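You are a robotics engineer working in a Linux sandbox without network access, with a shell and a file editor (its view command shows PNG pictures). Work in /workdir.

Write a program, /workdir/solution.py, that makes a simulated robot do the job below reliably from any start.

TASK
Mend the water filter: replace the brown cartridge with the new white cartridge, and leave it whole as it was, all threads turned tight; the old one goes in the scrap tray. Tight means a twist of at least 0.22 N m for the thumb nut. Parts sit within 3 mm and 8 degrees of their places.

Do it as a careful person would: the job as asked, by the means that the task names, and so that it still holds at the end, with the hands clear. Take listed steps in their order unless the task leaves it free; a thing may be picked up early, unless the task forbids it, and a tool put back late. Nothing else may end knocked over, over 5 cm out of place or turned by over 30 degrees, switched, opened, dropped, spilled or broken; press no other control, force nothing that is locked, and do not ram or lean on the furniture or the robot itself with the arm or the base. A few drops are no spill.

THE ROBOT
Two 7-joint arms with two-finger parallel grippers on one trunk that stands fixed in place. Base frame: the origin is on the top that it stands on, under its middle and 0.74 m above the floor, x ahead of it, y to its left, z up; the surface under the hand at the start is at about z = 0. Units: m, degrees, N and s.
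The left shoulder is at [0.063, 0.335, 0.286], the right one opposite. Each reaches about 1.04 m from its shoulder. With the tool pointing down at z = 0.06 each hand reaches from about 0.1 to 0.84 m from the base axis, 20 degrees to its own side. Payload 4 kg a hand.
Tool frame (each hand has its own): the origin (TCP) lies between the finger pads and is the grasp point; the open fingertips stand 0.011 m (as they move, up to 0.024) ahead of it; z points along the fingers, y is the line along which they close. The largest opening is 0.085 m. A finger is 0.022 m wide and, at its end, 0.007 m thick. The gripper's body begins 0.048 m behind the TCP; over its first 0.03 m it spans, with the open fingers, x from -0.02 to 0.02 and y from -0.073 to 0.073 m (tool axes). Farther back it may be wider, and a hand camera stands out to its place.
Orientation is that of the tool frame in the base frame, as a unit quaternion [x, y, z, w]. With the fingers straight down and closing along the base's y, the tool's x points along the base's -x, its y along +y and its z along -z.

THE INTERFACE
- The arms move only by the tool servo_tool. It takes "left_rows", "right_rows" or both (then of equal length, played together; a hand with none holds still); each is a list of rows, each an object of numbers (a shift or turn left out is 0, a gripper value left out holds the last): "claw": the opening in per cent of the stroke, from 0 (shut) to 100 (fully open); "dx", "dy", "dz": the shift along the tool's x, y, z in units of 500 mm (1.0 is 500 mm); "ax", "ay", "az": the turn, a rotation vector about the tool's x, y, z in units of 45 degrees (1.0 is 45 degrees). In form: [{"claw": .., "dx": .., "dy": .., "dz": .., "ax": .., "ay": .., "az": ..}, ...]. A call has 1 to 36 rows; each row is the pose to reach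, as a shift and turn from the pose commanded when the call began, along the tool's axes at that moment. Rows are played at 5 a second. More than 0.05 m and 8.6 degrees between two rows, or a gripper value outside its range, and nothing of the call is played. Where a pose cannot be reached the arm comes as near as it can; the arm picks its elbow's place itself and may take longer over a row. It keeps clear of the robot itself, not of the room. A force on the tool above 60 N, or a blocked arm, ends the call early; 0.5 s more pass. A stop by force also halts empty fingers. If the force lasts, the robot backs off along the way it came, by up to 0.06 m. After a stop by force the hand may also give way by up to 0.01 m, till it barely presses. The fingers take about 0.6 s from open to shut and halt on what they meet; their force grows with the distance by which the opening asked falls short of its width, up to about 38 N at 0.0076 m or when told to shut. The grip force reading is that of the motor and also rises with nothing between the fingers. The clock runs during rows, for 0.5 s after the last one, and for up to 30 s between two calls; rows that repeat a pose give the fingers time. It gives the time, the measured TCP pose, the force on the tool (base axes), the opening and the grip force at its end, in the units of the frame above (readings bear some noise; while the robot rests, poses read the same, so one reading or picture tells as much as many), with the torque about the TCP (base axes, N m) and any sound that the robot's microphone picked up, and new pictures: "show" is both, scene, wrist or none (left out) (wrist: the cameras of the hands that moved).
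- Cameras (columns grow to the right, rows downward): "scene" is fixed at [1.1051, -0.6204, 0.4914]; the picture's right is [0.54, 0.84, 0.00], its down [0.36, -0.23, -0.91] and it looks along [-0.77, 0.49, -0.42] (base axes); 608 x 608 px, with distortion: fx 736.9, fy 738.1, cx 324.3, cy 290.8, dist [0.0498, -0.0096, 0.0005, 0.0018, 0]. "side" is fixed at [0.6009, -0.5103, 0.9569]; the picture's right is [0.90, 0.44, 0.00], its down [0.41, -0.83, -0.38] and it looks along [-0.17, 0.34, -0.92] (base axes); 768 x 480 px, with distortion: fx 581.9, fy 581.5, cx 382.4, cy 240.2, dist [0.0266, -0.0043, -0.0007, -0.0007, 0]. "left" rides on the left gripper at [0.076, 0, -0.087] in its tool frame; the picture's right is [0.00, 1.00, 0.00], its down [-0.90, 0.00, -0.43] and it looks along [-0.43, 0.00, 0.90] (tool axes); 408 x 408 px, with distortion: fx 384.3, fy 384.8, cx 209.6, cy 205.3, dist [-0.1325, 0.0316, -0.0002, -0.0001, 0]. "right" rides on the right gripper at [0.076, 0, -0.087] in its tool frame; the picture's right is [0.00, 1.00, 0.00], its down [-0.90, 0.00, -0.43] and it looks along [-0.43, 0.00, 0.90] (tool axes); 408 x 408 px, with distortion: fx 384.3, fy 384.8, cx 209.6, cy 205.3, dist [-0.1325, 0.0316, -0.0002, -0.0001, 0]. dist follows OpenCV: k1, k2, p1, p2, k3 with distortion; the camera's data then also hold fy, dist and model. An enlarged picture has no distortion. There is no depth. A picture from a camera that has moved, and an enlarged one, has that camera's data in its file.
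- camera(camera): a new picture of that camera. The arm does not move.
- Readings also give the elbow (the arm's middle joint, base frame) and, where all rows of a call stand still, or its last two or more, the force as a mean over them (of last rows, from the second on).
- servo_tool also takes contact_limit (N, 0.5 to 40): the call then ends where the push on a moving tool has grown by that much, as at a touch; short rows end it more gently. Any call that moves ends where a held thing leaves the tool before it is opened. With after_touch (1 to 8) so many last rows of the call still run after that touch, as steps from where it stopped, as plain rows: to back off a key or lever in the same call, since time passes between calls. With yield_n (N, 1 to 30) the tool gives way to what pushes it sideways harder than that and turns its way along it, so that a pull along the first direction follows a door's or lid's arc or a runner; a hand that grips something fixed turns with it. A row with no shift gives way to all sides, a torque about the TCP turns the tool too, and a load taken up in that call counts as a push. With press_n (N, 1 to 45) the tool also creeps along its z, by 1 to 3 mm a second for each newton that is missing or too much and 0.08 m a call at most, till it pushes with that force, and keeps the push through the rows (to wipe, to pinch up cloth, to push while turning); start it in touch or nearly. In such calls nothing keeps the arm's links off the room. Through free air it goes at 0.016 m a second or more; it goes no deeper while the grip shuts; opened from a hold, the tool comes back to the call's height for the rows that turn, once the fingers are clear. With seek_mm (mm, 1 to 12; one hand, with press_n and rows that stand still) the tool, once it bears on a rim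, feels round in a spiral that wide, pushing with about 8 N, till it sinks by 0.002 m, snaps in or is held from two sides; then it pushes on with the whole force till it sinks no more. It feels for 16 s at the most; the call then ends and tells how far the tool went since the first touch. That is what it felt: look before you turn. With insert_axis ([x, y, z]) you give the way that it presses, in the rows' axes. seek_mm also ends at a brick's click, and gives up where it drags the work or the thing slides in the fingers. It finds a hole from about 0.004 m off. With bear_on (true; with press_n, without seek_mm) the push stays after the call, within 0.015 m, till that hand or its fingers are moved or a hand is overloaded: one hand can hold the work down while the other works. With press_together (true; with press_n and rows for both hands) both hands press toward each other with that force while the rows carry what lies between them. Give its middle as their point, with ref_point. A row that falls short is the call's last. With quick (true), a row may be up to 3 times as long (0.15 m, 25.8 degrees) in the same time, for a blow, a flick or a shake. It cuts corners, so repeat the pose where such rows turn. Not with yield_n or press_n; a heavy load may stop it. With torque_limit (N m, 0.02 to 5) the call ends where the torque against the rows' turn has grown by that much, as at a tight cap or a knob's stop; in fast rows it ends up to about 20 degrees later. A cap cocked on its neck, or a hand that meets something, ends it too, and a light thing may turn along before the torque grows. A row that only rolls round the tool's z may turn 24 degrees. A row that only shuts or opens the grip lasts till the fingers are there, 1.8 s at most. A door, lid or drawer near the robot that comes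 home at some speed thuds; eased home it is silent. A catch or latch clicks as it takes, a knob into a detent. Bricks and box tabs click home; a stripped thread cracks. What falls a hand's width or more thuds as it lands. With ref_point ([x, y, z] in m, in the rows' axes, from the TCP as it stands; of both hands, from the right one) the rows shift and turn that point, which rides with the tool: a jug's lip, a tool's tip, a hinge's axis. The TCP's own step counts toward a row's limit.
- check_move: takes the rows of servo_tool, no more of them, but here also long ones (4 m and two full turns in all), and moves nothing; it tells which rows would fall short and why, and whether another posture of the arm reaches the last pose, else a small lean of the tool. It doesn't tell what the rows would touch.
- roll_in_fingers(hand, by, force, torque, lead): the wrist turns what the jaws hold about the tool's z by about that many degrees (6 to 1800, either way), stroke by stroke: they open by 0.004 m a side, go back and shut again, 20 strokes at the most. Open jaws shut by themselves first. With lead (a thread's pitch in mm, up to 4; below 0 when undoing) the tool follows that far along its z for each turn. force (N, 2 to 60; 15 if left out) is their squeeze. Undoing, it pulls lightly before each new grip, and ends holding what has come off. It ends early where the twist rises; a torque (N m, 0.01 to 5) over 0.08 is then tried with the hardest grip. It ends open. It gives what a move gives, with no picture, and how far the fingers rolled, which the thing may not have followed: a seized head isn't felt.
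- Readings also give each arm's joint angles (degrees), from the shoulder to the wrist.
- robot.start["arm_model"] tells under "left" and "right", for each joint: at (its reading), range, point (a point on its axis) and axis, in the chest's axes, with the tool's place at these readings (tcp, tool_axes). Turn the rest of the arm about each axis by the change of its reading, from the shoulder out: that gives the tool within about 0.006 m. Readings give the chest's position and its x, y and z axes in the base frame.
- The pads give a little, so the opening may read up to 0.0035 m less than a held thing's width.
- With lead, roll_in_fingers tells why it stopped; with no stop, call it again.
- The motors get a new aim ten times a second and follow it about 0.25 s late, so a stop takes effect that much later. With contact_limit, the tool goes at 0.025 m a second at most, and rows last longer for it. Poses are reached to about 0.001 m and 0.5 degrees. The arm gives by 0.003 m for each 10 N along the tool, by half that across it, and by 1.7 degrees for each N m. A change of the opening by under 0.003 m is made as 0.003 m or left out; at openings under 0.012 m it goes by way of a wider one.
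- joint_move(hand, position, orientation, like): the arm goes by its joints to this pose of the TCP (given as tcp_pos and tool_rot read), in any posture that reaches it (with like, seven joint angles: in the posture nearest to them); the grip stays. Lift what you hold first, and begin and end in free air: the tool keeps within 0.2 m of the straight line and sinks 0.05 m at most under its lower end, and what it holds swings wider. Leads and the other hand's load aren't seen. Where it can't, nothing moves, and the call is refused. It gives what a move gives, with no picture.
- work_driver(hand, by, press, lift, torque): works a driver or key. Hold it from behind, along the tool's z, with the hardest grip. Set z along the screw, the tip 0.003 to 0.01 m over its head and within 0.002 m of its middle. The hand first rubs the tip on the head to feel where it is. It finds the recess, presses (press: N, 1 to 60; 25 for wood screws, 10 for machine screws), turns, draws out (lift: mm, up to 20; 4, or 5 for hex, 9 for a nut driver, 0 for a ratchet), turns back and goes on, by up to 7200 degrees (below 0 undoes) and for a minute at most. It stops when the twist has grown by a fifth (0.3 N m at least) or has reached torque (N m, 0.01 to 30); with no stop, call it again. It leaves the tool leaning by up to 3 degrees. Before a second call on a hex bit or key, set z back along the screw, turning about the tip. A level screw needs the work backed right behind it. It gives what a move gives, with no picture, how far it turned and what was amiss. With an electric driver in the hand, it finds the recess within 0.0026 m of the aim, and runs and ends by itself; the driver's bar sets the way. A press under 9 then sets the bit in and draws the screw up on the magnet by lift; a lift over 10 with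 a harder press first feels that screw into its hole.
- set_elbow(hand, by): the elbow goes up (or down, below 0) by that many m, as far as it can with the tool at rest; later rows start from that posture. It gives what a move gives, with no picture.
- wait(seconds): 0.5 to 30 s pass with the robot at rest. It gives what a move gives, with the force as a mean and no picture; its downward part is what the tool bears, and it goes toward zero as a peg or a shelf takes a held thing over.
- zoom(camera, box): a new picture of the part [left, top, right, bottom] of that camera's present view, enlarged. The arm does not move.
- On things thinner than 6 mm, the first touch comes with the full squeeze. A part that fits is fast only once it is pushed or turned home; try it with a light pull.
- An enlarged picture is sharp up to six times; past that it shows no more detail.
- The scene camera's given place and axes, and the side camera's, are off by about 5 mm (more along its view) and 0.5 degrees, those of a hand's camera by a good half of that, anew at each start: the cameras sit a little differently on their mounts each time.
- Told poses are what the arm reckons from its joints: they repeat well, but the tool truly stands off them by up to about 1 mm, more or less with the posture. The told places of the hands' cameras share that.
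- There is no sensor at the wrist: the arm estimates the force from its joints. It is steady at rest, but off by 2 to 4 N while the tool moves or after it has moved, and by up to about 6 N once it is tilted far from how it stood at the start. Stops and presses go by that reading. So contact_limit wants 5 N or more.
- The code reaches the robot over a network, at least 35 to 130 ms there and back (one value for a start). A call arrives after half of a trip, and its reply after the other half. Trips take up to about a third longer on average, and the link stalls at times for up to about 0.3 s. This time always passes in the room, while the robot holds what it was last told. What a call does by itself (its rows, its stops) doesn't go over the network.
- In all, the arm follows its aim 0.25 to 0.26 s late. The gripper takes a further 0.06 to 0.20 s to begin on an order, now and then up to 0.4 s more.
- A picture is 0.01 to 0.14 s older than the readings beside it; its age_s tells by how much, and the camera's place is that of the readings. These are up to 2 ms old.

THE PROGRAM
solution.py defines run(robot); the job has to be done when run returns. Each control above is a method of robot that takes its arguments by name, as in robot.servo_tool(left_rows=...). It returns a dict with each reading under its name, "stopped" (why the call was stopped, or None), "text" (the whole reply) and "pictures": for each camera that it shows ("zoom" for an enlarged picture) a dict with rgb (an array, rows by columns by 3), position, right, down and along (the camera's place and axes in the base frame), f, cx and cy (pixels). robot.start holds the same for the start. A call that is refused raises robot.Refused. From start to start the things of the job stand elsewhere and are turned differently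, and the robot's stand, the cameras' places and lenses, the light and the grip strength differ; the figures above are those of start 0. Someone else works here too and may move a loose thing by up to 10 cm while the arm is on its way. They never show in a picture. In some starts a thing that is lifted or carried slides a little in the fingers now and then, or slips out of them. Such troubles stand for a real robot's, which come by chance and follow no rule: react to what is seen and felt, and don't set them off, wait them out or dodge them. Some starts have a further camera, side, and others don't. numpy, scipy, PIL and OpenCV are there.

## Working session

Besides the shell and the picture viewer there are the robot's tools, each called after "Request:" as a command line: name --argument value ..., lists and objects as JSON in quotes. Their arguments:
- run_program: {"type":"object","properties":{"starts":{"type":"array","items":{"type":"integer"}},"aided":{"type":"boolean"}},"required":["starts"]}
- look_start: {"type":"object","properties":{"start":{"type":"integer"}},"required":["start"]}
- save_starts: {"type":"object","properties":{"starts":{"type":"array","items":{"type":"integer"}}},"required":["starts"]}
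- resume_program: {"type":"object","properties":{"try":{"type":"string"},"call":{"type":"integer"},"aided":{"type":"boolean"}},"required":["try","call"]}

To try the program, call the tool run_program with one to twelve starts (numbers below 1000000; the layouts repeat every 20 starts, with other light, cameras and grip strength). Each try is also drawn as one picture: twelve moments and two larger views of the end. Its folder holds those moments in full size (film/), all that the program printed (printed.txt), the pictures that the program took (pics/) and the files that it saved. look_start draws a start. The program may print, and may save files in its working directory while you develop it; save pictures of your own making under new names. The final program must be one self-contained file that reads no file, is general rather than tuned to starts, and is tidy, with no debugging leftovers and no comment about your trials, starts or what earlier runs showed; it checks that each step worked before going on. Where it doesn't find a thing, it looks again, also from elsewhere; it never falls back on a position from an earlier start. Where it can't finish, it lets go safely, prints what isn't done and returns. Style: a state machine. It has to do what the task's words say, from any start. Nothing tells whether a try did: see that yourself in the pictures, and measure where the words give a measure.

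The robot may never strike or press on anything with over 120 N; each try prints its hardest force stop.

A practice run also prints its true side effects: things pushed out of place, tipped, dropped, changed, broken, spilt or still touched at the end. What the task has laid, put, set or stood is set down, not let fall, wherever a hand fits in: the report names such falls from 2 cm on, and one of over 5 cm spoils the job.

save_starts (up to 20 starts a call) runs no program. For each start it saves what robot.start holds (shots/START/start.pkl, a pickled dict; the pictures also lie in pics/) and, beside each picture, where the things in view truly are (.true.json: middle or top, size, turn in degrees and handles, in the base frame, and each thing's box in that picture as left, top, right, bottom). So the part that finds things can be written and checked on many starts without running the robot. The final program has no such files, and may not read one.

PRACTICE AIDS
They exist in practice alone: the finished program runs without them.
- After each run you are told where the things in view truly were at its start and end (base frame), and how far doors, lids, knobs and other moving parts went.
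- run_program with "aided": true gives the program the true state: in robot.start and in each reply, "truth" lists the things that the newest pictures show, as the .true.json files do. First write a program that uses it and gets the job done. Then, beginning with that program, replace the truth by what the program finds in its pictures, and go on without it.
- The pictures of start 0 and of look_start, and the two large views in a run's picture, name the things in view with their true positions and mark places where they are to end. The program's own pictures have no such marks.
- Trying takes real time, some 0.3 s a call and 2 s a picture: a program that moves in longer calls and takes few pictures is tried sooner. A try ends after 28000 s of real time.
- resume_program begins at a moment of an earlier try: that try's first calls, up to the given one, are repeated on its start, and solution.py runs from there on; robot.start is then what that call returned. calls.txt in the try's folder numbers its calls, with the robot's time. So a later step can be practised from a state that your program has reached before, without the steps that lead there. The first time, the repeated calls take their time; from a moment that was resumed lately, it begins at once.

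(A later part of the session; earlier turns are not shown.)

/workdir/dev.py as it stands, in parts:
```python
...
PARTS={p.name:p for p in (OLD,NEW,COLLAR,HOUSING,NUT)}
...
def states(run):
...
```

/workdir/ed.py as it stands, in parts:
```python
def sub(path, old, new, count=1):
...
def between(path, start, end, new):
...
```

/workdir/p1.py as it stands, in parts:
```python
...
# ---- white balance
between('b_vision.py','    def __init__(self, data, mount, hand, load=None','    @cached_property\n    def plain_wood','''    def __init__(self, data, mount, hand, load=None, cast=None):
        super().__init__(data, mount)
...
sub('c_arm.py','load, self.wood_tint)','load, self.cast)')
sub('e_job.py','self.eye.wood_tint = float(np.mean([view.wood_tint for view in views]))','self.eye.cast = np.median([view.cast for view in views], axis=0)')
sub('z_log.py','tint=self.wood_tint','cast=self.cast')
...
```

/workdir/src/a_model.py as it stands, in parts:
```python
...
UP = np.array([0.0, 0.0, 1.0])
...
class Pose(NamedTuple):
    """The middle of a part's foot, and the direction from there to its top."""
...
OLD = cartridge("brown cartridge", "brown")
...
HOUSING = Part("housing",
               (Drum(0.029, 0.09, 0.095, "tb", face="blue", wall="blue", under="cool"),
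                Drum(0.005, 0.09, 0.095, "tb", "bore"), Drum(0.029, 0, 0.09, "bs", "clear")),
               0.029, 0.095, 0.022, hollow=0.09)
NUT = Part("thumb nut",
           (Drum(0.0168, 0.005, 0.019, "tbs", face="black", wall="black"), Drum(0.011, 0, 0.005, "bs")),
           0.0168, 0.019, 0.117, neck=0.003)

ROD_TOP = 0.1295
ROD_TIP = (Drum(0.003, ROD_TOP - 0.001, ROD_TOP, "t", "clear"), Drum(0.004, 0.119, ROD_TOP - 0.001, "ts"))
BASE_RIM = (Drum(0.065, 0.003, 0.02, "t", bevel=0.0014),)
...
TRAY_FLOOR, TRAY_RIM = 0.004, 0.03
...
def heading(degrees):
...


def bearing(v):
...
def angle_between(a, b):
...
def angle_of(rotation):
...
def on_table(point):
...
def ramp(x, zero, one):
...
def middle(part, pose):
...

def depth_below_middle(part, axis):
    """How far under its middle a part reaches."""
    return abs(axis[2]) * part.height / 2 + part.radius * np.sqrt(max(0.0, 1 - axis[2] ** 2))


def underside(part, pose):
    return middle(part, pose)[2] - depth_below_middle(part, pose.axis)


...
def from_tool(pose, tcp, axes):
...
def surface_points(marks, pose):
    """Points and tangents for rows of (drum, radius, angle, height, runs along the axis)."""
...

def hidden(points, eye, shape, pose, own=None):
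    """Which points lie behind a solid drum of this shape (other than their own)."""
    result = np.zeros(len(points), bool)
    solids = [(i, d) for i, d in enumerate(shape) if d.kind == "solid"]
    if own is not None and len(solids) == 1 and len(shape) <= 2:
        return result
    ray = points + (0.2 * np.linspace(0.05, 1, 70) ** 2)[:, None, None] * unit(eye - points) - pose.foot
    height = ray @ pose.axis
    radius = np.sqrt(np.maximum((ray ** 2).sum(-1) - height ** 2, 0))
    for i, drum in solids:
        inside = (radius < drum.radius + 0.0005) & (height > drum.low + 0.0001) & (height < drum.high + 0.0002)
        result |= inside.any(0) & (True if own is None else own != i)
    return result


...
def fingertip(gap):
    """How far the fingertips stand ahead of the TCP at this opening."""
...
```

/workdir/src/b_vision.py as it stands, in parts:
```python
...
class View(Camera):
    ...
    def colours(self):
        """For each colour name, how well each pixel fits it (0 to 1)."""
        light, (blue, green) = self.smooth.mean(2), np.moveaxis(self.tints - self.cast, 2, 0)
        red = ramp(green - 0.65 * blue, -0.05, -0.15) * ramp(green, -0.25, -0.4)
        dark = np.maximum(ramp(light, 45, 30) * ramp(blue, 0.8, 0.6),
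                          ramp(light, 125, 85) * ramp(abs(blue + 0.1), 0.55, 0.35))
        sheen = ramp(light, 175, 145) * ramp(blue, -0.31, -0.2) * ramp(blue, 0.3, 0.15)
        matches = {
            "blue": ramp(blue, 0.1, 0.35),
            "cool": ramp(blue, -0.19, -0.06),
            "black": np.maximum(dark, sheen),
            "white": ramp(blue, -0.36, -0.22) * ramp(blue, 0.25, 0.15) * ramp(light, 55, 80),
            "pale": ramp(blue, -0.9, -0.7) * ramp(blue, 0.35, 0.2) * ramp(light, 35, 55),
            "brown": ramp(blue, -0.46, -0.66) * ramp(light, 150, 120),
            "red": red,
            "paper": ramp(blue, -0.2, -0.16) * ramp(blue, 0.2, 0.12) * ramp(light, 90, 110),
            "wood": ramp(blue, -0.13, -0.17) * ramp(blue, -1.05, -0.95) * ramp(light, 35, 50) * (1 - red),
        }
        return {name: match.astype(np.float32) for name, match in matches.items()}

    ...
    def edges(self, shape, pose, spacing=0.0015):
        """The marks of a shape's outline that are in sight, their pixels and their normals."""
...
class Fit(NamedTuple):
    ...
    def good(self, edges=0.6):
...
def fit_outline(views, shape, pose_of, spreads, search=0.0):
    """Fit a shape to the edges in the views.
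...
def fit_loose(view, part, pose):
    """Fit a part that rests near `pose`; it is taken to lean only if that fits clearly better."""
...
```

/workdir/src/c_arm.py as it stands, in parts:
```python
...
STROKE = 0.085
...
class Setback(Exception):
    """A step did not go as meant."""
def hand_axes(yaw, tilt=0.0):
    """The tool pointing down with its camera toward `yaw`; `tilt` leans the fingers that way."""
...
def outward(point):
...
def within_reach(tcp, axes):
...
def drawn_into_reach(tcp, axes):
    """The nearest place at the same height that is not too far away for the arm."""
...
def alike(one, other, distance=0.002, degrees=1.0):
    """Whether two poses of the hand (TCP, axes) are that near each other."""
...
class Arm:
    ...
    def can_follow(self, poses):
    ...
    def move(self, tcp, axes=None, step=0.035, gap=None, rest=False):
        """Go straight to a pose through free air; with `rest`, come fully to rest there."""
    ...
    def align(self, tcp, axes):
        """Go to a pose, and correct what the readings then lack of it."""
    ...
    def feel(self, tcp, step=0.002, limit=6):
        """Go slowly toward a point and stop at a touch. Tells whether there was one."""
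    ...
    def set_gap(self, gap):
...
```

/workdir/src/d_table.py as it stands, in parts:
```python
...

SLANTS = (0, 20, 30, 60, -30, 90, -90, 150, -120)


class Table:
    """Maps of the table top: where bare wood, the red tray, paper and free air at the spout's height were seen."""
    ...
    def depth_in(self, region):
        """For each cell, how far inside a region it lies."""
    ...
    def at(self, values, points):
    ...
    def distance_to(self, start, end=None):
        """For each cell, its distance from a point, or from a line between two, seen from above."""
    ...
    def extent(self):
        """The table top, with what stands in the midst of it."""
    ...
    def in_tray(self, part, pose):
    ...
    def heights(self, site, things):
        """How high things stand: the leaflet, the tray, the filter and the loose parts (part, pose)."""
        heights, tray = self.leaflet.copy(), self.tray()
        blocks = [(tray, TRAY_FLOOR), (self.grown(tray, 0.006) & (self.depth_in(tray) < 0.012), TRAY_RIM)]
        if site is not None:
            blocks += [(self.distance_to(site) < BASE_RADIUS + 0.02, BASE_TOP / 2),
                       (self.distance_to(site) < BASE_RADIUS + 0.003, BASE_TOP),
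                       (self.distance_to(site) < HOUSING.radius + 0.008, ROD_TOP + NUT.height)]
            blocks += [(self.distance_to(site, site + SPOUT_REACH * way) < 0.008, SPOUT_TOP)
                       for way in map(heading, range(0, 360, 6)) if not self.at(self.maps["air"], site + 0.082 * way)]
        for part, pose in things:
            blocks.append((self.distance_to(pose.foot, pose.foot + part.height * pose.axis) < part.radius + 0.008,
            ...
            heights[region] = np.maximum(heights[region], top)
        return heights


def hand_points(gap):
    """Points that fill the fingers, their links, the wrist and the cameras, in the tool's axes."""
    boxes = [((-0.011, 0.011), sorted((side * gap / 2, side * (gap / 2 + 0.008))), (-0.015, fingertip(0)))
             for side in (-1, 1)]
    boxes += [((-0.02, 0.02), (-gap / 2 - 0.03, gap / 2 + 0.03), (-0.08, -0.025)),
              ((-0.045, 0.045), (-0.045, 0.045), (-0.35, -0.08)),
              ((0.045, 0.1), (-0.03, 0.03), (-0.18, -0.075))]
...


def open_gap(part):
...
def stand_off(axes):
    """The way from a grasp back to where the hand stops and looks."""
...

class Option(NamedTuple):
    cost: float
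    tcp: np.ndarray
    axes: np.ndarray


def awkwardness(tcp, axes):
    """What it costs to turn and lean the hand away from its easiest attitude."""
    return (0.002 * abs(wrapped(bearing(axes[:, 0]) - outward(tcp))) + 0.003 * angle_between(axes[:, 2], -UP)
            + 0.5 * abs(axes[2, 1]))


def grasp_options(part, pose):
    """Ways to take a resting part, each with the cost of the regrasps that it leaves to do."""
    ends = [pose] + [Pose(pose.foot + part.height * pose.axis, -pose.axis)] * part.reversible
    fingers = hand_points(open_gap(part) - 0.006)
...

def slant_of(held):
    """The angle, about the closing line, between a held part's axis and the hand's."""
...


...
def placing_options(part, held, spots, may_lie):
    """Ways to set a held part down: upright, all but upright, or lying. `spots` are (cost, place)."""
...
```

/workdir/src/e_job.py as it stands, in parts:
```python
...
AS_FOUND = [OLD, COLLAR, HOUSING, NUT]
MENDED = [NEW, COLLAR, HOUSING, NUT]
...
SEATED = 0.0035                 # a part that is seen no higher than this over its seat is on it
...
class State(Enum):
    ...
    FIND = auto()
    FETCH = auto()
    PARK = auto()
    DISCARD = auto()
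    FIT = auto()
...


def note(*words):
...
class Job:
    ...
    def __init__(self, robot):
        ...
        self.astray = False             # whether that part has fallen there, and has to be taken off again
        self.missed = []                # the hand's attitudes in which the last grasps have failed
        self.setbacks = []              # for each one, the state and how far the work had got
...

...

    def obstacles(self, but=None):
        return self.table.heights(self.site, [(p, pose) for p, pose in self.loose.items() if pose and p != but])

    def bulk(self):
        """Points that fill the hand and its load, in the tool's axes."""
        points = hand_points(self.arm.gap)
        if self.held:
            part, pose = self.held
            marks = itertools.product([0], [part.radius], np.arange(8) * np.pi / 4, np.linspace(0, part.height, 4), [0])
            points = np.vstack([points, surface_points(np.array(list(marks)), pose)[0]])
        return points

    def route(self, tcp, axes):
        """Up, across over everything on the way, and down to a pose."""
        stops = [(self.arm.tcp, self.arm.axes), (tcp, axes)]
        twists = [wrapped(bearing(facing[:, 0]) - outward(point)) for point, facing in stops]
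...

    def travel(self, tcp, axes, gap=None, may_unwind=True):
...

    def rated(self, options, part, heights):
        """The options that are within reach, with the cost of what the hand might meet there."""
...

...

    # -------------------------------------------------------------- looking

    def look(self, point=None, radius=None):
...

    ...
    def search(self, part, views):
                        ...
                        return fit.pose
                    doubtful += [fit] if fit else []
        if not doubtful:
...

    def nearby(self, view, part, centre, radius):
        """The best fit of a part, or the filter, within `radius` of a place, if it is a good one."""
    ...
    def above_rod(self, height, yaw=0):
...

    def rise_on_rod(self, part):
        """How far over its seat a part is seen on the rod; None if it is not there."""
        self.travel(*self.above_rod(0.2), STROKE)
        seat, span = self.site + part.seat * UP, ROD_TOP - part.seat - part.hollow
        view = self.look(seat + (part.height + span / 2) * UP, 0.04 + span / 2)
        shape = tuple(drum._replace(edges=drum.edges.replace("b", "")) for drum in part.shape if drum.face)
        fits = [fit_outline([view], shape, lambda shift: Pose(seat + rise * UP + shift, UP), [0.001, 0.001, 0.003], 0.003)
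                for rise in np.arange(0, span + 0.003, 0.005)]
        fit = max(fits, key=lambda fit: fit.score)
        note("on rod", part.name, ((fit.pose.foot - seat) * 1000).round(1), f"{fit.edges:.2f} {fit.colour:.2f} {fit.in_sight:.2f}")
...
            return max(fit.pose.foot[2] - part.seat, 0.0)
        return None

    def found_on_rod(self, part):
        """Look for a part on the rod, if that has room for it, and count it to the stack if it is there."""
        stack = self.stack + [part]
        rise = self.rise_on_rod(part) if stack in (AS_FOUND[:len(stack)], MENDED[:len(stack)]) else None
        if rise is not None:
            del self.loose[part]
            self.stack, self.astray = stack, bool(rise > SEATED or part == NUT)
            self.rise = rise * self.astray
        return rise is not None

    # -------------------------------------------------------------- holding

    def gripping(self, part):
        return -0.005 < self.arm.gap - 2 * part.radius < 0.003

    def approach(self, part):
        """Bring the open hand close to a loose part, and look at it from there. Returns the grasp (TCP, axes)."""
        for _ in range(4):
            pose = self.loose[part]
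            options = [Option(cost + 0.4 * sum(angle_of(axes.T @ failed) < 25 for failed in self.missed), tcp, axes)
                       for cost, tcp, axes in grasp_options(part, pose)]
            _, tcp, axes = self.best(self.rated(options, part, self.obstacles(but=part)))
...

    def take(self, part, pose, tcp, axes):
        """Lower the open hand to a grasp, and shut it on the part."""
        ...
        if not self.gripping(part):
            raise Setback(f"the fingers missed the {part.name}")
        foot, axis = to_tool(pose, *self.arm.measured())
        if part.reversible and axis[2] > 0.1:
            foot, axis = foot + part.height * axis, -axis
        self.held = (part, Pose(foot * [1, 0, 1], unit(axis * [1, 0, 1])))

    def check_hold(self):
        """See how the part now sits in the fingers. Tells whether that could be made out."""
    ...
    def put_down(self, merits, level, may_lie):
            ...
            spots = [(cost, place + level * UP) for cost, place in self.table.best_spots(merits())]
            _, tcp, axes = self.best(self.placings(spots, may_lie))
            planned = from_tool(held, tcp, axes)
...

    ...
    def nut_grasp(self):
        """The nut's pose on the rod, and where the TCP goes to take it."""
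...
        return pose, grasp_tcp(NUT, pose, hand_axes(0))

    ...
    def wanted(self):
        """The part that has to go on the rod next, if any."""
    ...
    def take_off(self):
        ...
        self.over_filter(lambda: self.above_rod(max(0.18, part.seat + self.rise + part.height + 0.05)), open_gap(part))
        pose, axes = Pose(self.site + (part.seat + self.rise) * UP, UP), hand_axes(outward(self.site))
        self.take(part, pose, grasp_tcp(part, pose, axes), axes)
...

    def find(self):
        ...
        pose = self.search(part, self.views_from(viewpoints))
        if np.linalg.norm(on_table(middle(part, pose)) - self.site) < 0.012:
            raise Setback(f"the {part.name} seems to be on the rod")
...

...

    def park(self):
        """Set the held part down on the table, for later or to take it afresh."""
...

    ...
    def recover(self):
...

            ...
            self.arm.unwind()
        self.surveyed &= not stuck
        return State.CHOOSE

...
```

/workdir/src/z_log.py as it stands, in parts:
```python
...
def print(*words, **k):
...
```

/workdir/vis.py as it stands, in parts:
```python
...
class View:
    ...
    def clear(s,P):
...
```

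```bash
cd /workdir && cp -r src src_v3 && python3 - <<'E'
from ed import *
E_='e_job.py'; D='d_table.py'
sub('b_vision.py','''"brown": ramp(blue, -0.46, -0.66) * ramp(light, 150, 120),''','''"brown": ramp(blue, -0.55, -0.8) * ramp(green - 0.65 * blue, -0.22, -0.12) * ramp(light, 150, 120),''')
between('a_model.py','def depth_below_middle(','def underside(','''def extent_toward(part, axis, way):
    """How far from its middle a part reaches in a direction."""
    return abs(axis @ way) * part.height / 2 + part.radius * np.linalg.norm(np.cross(axis, way))


def depth_below_middle(part, axis):
    return extent_toward(part, axis, UP)


''')
sub('a_model.py','''def hidden(points''','''def hull_points(part, pose):
    """Points spread over a part's side."""
    marks = itertools.product([0], [part.radius], np.arange(8) * np.pi / 4, np.linspace(0, part.height, 4), [0])
    return surface_points(np.array(list(marks)), pose)[0]


def hidden(points''')
sub(D,'(self.depth_in(tray) < 0.012), TRAY_RIM)','(self.depth_in(tray) < 0.016), TRAY_RIM)')
sub(D,'''(self.distance_to(site) < HOUSING.radius + 0.008, ROD_TOP + NUT.height)]''','''(self.distance_to(site) < 0.016, ROD_TOP)]''')
sub(D,'''the filter and the loose parts (part, pose)."""''','''the filter's base, and the parts (part, pose)."""''')
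sub(D,'''        return heights


def hand_points''','''        return heights

    def crowding(self, heights, points):
        """What it costs that these points lie lower than the things there stand."""
        overlap = np.maximum(self.at(heights, points) - points[:, 2], 0)
        return 50 * overlap.max() + 3 * overlap.sum()


def hand_points''')
sub(D,'''    boxes += [((-0.02, 0.02), (-gap / 2 - 0.03, gap / 2 + 0.03), (-0.08, -0.025)),''','''    links = max(gap / 2 + 0.03, 0.042)
    boxes += [((-0.02, 0.02), (-links, links), (-0.08, -0.025)),''')
sub(D,'''class Option(NamedTuple):
    cost: float
    tcp: np.ndarray
    axes: np.ndarray

''','''class Option(NamedTuple):
    """A pose for the hand and, for a nudge, the shift that follows."""
    cost: float
    tcp: np.ndarray
    axes: np.ndarray
    push: np.ndarray = None

    def dearer(self, by):
        return self._replace(cost=self.cost + by)


def least_cost(options):
    return min((option.cost for option in options), default=20.0)

''')
sub(D,'''def slant_of(held):''','''def nudge_options(part, pose, way):
    """Ways to set the shut fingers behind a resting part, low or high, or else on it, and push it along `way`."""
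    behind, height = extent_toward(part, pose.axis, way), 2 * depth_below_middle(part, pose.axis)
    shoulder = 0.2 * part.radius * abs(np.cross(pose.axis, way)[2])
    spots = ((0.0, behind + 0.003, 0.3 * height), (0.2, behind + 0.002 - shoulder, 0.8 * height),
             (1.0, -0.01, height - 0.004))
    attitudes = [(0, 0), (180, 0)] + list(itertools.product((90, -90), (0, 25, -25)))
    for (cost, back, level), (yaw, tilt) in itertools.product(spots, attitudes):
        axes = hand_axes(bearing(way) + yaw, tilt)
        corners = np.array(list(itertools.product((-0.011, 0.011), (-0.007, 0.007), [0]))) @ axes.T
        tip = (on_table(middle(part, pose)) - (back + (corners @ way).max()) * way
               + (underside(part, pose) + level - corners[:, 2].min()) * UP)
        yield Option(NUDGE_COST + cost + awkwardness(tip, axes), tip - fingertip(0) * axes[:, 2], axes, NUDGE * way)


def slant_of(held):''')
sub(D,'''SLANTS = (0, 20, 30, 60, -30, 90, -90, 150, -120)
''','''SLANTS = (0, 20, 30, 60, -30, 90, -90, 150, -120)   # degrees between a part's axis and the hand's
NUDGE, NUDGE_COST = 0.04, 0.5                       # costs are counted in regrasps
''')

between(E_,'    def obstacles(self','    def route(self','''    def obstacles(self, but=None):
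        things = [(part, pose) for part, pose in self.loose.items() if pose and part != but]
        if self.site is not None:
            things += [(part, self.on_rod(part)) for part in self.stack]
        return self.table.heights(self.site, things)

    def on_rod(self, part):
        """The pose of a part of the stack."""
        return Pose(self.site + (part.seat + self.rise * (part == self.stack[-1])) * UP, UP)

    def bulk(self):
        """Points that fill the hand and its load, in the tool's axes."""
        return np.vstack([hand_points(self.arm.gap)] + ([hull_points(*self.held)] if self.held else []))

''')
between(E_,'    def rated(self','    # -------------------------------------------------------------- looking','''    def rated(self, options, gap, heights):
        """The options that the hand can safely come near, with the cost of what it might meet there or has met."""
        hand = hand_points(gap)
        for option in options:
            _, tcp, axes, _ = option
            points, back = tcp + hand @ axes.T, stand_off(axes)
            reachable = within_reach(tcp, axes) and within_reach(tcp + back, axes)
            if reachable and self.table.crowding(heights, points + back) < 1:
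                failures = sum(0.3 * alike(tried, (tcp, axes), 0.02, 360) + 0.7 * alike(tried, (tcp, axes), 0.02, 25)
                               for tried in self.tried)
                yield option.dearer(self.table.crowding(heights, points) + failures)

    def best(self, options):
        """The cheapest option that the arm can get to."""
        for option in sorted(options, key=lambda option: option.cost)[:25]:
            _, tcp, axes, _ = option
            if self.arm.can_follow(self.route(tcp + stand_off(axes), axes) + [(tcp, axes)]):
                note("option", round(option.cost, 2), tcp.round(3), "yaw", round(bearing(axes[:, 0])), "z", axes[:, 2].round(2), option.push)
                return option
        raise Setback("no way to reach there")

    def grasps(self, part, pose, heights):
        return self.rated(grasp_options(part, pose), open_gap(part), heights)

    def nudges(self, part, pose, heights):
        """Rated ways to push a part aside; each also costs what taking it up from there will."""
        if pose.axis[2] ** 2 > 0.5 and part.height > 2 * part.radius:
            return      # it would topple
        inland = self.table.depth_in(self.table.extent())
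        for way in (heading(bearing(pose.axis) + degrees) for degrees in range(0, 360, 30)):
            pushed = Pose(pose.foot + NUDGE * way, pose.axis)
            if self.table.at(inland, middle(part, pushed)) > 0.025:
                then = (self.table.crowding(heights, hull_points(part, pushed) + 0.002 * UP)
                        + least_cost(self.grasps(part, pushed, heights)))
                for option in self.rated(nudge_options(part, pose, way), 0.0, heights):
                    hand = option.tcp + option.push + hand_points(0.0) @ option.axes.T
                    yield option.dearer(then + self.table.crowding(heights, hand))

    def hemmed_in(self, part):
        """Whether a loose part lies so close to something that it is better pushed aside first."""
        pose, heights = self.loose[part], self.obstacles(but=part)
        cost = least_cost(self.grasps(part, pose, heights))
        in_the_open = least_cost(grasp for grasp in grasp_options(part, pose) if within_reach(grasp.tcp, grasp.axes))
        return cost > in_the_open + NUDGE_COST and least_cost(self.nudges(part, pose, heights)) < cost

    def placings(self, spots, may_lie):
        """Rated ways to set the held part down; laying it down also costs what taking it up again will."""
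        (part, held), heights = self.held, self.obstacles()
        for option in self.rated(placing_options(part, held, spots, may_lie), open_gap(part), heights):
            pose = from_tool(held, option.tcp, option.axes)
            yield option.dearer(least_cost(self.grasps(part, pose, heights))) if pose.axis[2] < 0.6 else option

''')
sub(E_,'''        self.missed = []                # the hand's attitudes in which the last grasps have failed''','''        self.tried = []                 # the hand's poses in which it has tried in vain to get a part''')
sub(E_,'''                    doubtful += [fit] if fit else []''','''                    doubtful += [fit] if fit and (fit.score > 0.65 or part not in self.loose) else []''')
between(E_,'    def rise_on_rod(','    # -------------------------------------------------------------- holding','''    def rise_on_rod(self, part):
        """How far over its seat a part is seen on the rod, seated or caught near its end; None if it is not there."""
        self.travel(*self.above_rod(0.2), STROKE)
        shape = tuple(drum._replace(edges=drum.edges.replace("b", "")) for drum in part.shape if drum.face)
        fits = []
        for heights in ([part.seat], np.linspace(ROD_SHOULDER, ROD_TOP, 3) - part.hollow):
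            view = self.look(self.site + (heights[0] + part.height) * UP, 0.05)
            fits += [fit_outline([view], shape, lambda shift: Pose(self.site + height * UP + shift, UP),
                                 [0.001, 0.001, 0.003], 0.003) for height in heights]
            fit = max(fits, key=lambda fit: fit.score)
            note("on rod", part.name, ((fit.pose.foot - self.site - part.seat * UP) * 1000).round(1), f"{fit.edges:.2f} {fit.colour:.2f} {fit.in_sight:.2f}")
            if fit.score > 0.82:
                break
        if fit.edges > 0.7 and fit.colour > 0.35 and np.linalg.norm(fit.values[:2]) < 0.006:
            return max(fit.pose.foot[2] - part.seat, 0.0)
        return None

    def fits_next(self, part):
        stack = self.stack + [part]
        return stack in (AS_FOUND[:len(stack)], MENDED[:len(stack)])

    def count_to_stack(self, part, rise):
        """Note that a part has been seen on the rod, that far over its seat."""
        del self.loose[part]
        self.stack.append(part)
        self.astray = bool(rise > SEATED or part == NUT)
        self.rise = rise * self.astray

    def found_on_rod(self, part):
        rise = self.rise_on_rod(part) if self.fits_next(part) else None
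        if rise is not None:
            self.count_to_stack(part, rise)
        return rise is not None

''')
sub('a_model.py','ROD_TOP = 0.1295\n','ROD_SHOULDER, ROD_TOP = 0.117, 0.1295\n')
between(E_,'    def approach(self','    def take(self','''    def approach(self, part, options):
        """Bring the open hand near a loose part for the best of `options(part, pose, heights)`, and look from there.

        Returns that option, shifted to where the part is then seen.
        """
        for _ in range(4):
            pose = self.loose[part]
            option = self.best(options(part, pose, self.obstacles(but=part)))
            self.travel(option.tcp + stand_off(option.axes), option.axes, open_gap(part))
            fit = fit_loose(self.look(middle(part, pose), part.height / 2 + 0.03), part, pose)
            note("loose", part.name, (middle(part, fit.pose) * 1000).round(1), fit.pose.axis.round(2), f"{fit.edges:.2f} {fit.colour:.2f} {fit.in_sight:.2f}")
            if not fit.good():
                fit = self.nearby(self.look(), part, middle(part, pose), 0.13)
            if not fit:
                raise Setback(f"the {part.name} is not where it was")
            self.loose[part] = fit.pose
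            shift = middle(part, fit.pose) - middle(part, pose)
            if np.linalg.norm(shift) < 0.012 and angle_between(fit.pose.axis, pose.axis) < 8:
                return option._replace(tcp=option.tcp + shift)
        raise Setback(f"the {part.name} keeps moving")

    def lose_track(self, part):
        self.loose[part], self.lost_at = None, middle(part, self.loose[part])

''')
sub(E_,'''            raise Setback(f"the fingers missed the {part.name}")
        foot, axis''','''            raise Setback(f"the fingers missed the {part.name}")
        if part in self.loose and self.arm.gap > 2 * part.radius + 0.0013:
            raise Setback(f"the fingers have caught more than the {part.name}")
        foot, axis''')
sub(E_,'''            _, tcp, axes = self.best(self.placings(spots, may_lie))''','''            _, tcp, axes, _ = self.best(self.placings(spots, may_lie))''')
sub(E_,'''        pose = Pose(self.site + (NUT.seat + self.rise) * UP, UP)
''','''        pose = self.on_rod(NUT)
''')
sub(E_,'''        pose, axes = Pose(self.site + (part.seat + self.rise) * UP, UP), hand_axes(outward(self.site))''','''        pose, axes = self.on_rod(part), hand_axes(outward(self.site))''')
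between(E_,'''        if np.linalg.norm(on_table(middle(part, pose)) - self.site) < 0.012:''','    def park(self','''        if np.linalg.norm(on_table(middle(part, pose)) - self.site) < 0.012 and self.fits_next(part):
            self.count_to_stack(part, underside(part, pose) - part.seat)
        else:
            self.loose[part] = pose
        if part == OLD:
            self.discarded = self.table.in_tray(OLD, pose)
        return State.CHOOSE

    def fetch(self):
        """Take up the part that is needed next."""
        part = self.wanted() or OLD
        if self.hemmed_in(part):
            return State.NUDGE
        with self.found_anew_on_setback(part):
            planned = self.approach(part, self.grasps)
            _, tcp, axes, _ = min(grasp_options(part, self.loose[part]), default=planned,
                                  key=lambda grasp: angle_of(grasp.axes.T @ planned.axes))
            self.tried.append((tcp, axes))
            self.take(part, self.loose[part], tcp, axes)
        del self.loose[part]
        self.tried.clear()
        self.arm.move(drawn_into_reach(self.arm.tcp + 0.025 * UP, axes), step=0.01, rest=True)
        self.check_hold()
        return State.CHOOSE

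    def nudge(self):
        """With shut fingers, push the part that is needed next away from what it lies against."""
        part = self.wanted() or OLD
        with self.found_anew_on_setback(part):
            _, tcp, axes, push = self.approach(part, self.nudges)
            self.tried.append((tcp, axes))
            self.arm.move(tcp + stand_off(axes), gap=0)
            self.arm.set_gap(0)
            self.arm.align(tcp + 0.7 * stand_off(axes), axes)
            self.arm.feel(tcp, step=0.004)
            note("nudge from", ((self.arm.tcp - tcp) * 1000).round(1))
            self.arm.feel(self.arm.tcp + push, step=0.003, limit=8)
            note("nudge to", ((self.arm.tcp - tcp) * 1000).round(1))
            self.arm.move(self.arm.tcp - 0.1 * push + stand_off(axes), step=0.012)
        self.lose_track(part)
        return State.CHOOSE

''')
sub(E_,'''    def take(self, part, pose''','''    @contextlib.contextmanager
    def found_anew_on_setback(self, part):
        try:
            yield
        except Setback:
            self.lose_track(part)
            raise

    def take(self, part, pose''')
sub(E_,'''    FETCH = auto()
''','''    FETCH = auto()
    NUDGE = auto()
''')
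sub(E_,'''        self.surveyed &= not stuck
''','''        if stuck and not self.held:
            self.surveyed = False
''')
E
./mk.sh; cat > t33.py <<'E'
# planner offline, on the FETCH states of a run
from dev import *
def restore(d):
    job=object.__new__(Job); job.__dict__.update(d['plain']); job.tried=[]
    job.arm=object.__new__(Arm); job.arm.side='right'; job.arm.reply=d['reply']; job.arm.tcp,job.arm.axes=d['arm']
    job.table=Table(); job.table.maps,job.table.leaflet=d['maps'],d['leaflet']; job.stack=[PARTS[n] for n in d['stack']]; job.loose={PARTS[n]:q and Pose(*q) for n,q in d['loose'].items()}
    job.held=d['held'] and (PARTS[d['held'][0]],Pose(*d['held'][1])); return job
if __name__=='__main__':
  for run in sys.argv[1].split(','):
    last=None
    for call,name,d in states(run):
        if name!='FETCH': continue
        job=restore(d); part=job.wanted() or OLD; pose=job.loose[part]; c=middle(part,pose)
        if last is not None and np.linalg.norm(last-c)<0.01: continue
        last=c; t=time.time(); hem=job.hemmed_in(part); t=time.time()-t; h=job.obstacles(but=part)
        g=min(job.grasps(part,pose,h),key=lambda o:o.cost,default=None)
        s=f'{run[-3:]} {call} {part.name[:7]} {(c*1000).round()} ax{pose.axis.round(1)} {t:.1f}s grasp '+(f'{g.cost:.2f} z{g.axes[:,2].round(1)}' if g else 'none')
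        if t>0.6 or hem:
            n=min(job.nudges(part,pose,h),key=lambda o:o.cost,default=None)
            s+=f' HEM={hem} '+(f'{n.cost:.2f} push {bearing(n.push):.0f} tip {((n.tcp+0.024*n.axes[:,2]-on_table(c))*1000).round()} yaw {bearing(n.axes[:,0]):.0f} z{n.axes[:,2].round(1)}' if n else 'none')
        print(s)
E
python3 t33.py 025_start174,025_start177,025_start181,025_start183,025_start190
```

```text
174 241 white c [802. -63.  48.] ax[0. 0. 1.] 0.1s grasp 1.06 z[ 0.3  0.1 -0.9]
174 265 white c [ 713. -169.   21.] ax[-0.6  0.8  0. ] 0.6s grasp 2.14 z[-0. -0. -1.] HEM=True 1.86 push 126 tip [ 28. -39.  13.] yaw 36 z[ 0.  0. -1.]
174 289 white c [ 420. -252.   20.] ax[-1.  -0.2  0. ] 0.1s grasp 1.09 z[-0.5 -0.1 -0.9]
174 313 white c [ 432. -216.   38.] ax[0. 0. 1.] 0.2s grasp 0.00 z[ 0.  0. -1.]
174 345 sealing [ 668. -228.    7.] ax[0. 0. 1.] 0.1s grasp 0.00 z[ 0.  0. -1.]
174 381 housing [625.  -8.  33.] ax[-1.   0.2  0. ] 0.2s grasp 11.91 z[ 0.1  0.3 -0.9]
177 226 white c [ 629. -143.   48.] ax[0. 0. 1.] 0.1s grasp 0.00 z[ 0.  0. -1.]
177 254 sealing [ 652. -240.    7.] ax[0. 0. 1.] 0.1s grasp 0.00 z[ 0.  0. -1.]
177 281 housing [242. -54.  30.] ax[-0.2  1.   0. ] 0.4s grasp 2.33 z[-0.3 -0.1 -0.9]
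177 305 housing [ 352. -316.   29.] ax[1. 0. 0.] 0.3s grasp 2.00 z[-0. -0. -1.] HEM=True 1.65 push 153 tip [ 62. -32.  17.] yaw -27 z[ 0.  0. -1.]
177 334 housing [ 652. -220.   48.] ax[0. 0. 1.] 0.1s grasp 0.00 z[ 0.  0. -1.]
177 370 thumb n [ 556. -252.   10.] ax[0. 0. 1.] 0.1s grasp 0.00 z[ 0.  0. -1.]
177 386 thumb n [ 493. -274.    9.] ax[0. 0. 1.] 0.1s grasp 0.00 z[ 0.  0. -1.]
177 498 brown c [ 574. -188.   22.] ax[1.  0.1 0.1] 0.6s grasp 1.70 z[-0.5  0.3 -0.8] HEM=True 1.61 push -84 tip [-3. 30. 13.] yaw 6 z[ 0.  0. -1.]
177 614 brown c [ 469. -267.   20.] ax[-0.  1.  0.] 0.1s grasp 1.28 z[-0.   0.5 -0.9]
177 640 brown c [ 268. -116.   38.] ax[0. 0. 1.] 0.1s grasp 0.00 z[ 0.  0. -1.]
181 201 white c [ 721. -102.   48.] ax[0. 0. 1.] 0.1s grasp 1.06 z[ 0.3  0.1 -0.9]
181 260 white c [ 413. -101.   38.] ax[0. 0. 1.] 0.1s grasp 0.00 z[ 0.  0. -1.]
181 284 white c [ 517. -108.   38.] ax[0. 0. 1.] 0.1s grasp 2.18 z[ 0.  0. -1.]
181 315 sealing [ 676. -256.    7.] ax[0. 0. 1.] 0.1s grasp 0.00 z[ 0.  0. -1.]
181 338 sealing [ 557. -237.   29.] ax[0. 0. 1.] 0.9s grasp 3.76 z[ 0.  0. -1.] HEM=True 1.62 push -90 tip [ 0. -3. 32.] yaw -0 z[ 0.  0. -1.]
181 538 sealing [ 661. -224.    7.] ax[0. 0. 1.] 0.1s grasp 0.00 z[ 0.  0. -1.]
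181 567 housing [ 620. -108.   48.] ax[0. 0. 1.] 0.1s grasp 0.00 z[ 0.  0. -1.]
181 606 thumb n [ 344. -248.   10.] ax[0. 0. 1.] 0.1s grasp 0.00 z[ 0.  0. -1.]
183 214 white c [ 716. -256.   20.] ax[0. 1. 0.] 0.1s grasp 1.28 z[ 0.   0.5 -0.9]
183 241 white c [ 437. -362.    9.] ax[-0.6  0.8  0. ] 0.6s grasp 7.80 z[-0.2  0.5 -0.9] HEM=True 4.61 push -113 tip [-1. -3. 30.] yaw -23 z[ 0.4 -0.2 -0.9]
183 268 white c [521. -93.  20.] ax[-0.5  0.8  0. ] 0.1s grasp 1.71 z[-0.4  0.3 -0.9]
183 291 white c [ 692. -268.   38.] ax[0. 0. 1.] 0.1s grasp 0.00 z[ 0.  0. -1.]
183 318 sealing [ 352. -324.    7.] ax[0. 0. 1.] 0.1s grasp 0.00 z[ 0.  0. -1.]
183 349 housing [ 468. -328.   48.] ax[0. 0. 1.] 0.1s grasp 0.00 z[ 0.  0. -1.]
190 374 white c [796. -37.  48.] ax[0. 0. 1.] 0.1s grasp 1.06 z[ 0.3  0.1 -0.9]
190 402 white c [ 356. -239.   20.] ax[0.7 0.7 0. ] 0.1s grasp 1.37 z[-0.2 -0.5 -0.9]
190 425 white c [ 420. -112.   38.] ax[0. 0. 1.] 0.1s grasp 0.00 z[ 0.  0. -1.]
190 456 sealing [ 504. -268.    7.] ax[0. 0. 1.] 1.0s grasp 1.23 z[ 0.1  0.5 -0.9] HEM=False 5.92 push -60 tip [ 1. -3. 15.] yaw 30 z[ 0.4  0.2 -0.9]
190 485 sealing [ 588. -312.    7.] ax[0. 0. 1.] 0.1s grasp 0.06 z[ 0.  0. -1.]
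190 518 housing [ 680. -257.   47.] ax[0. 0. 1.] 0.1s grasp 0.00 z[ 0.  0. -1.]
190 554 thumb n [ 415. -248.    6.] ax[0. 0. 1.] 0.1s grasp 0.00 z[ 0.  0. -1.]
```

```bash
cd /workdir && ls && wc -l src/*.py && cat mk.sh
```

```text
dev.py
e1.py
e2.py
e3.py
e4.py
e5.py
e6.py
e7.py
ed.py
f.sh
lib.py
m4.npy
mk.sh
mont.py
ov.py
p1.py
pics
resume.py
runs
shots
solution.py
src
src_v1
src_v2
src_v3
start0
t1.py
t10.py
t11.py
t12.py
t13.py
t14.py
t15.py
t16.py
t17.py
t18.py
t19.py
t2.py
t20.py
t21.py
t22.py
t23.py
t24.py
t25.py
t26.py
t27.py
t28.py
t29.py
t3.py
t30.py
t31.py
t32.py
t33.py
t4.py
t5.py
t6.py
t7.py
t8.py
t9.py
vis.py
x1.py
x_drop.py
x_resume.py
  242 src/a_model.py
  359 src/b_vision.py
  206 src/c_arm.py
  223 src/d_table.py
  777 src/e_job.py
   87 src/z_log.py
 1894 total
#!/bin/bash
# development build: sources + hooks
cd /workdir; cat src/[a-x]_*.py "$@" src/z_log.py > solution.py; python3 -c "import solution"
```

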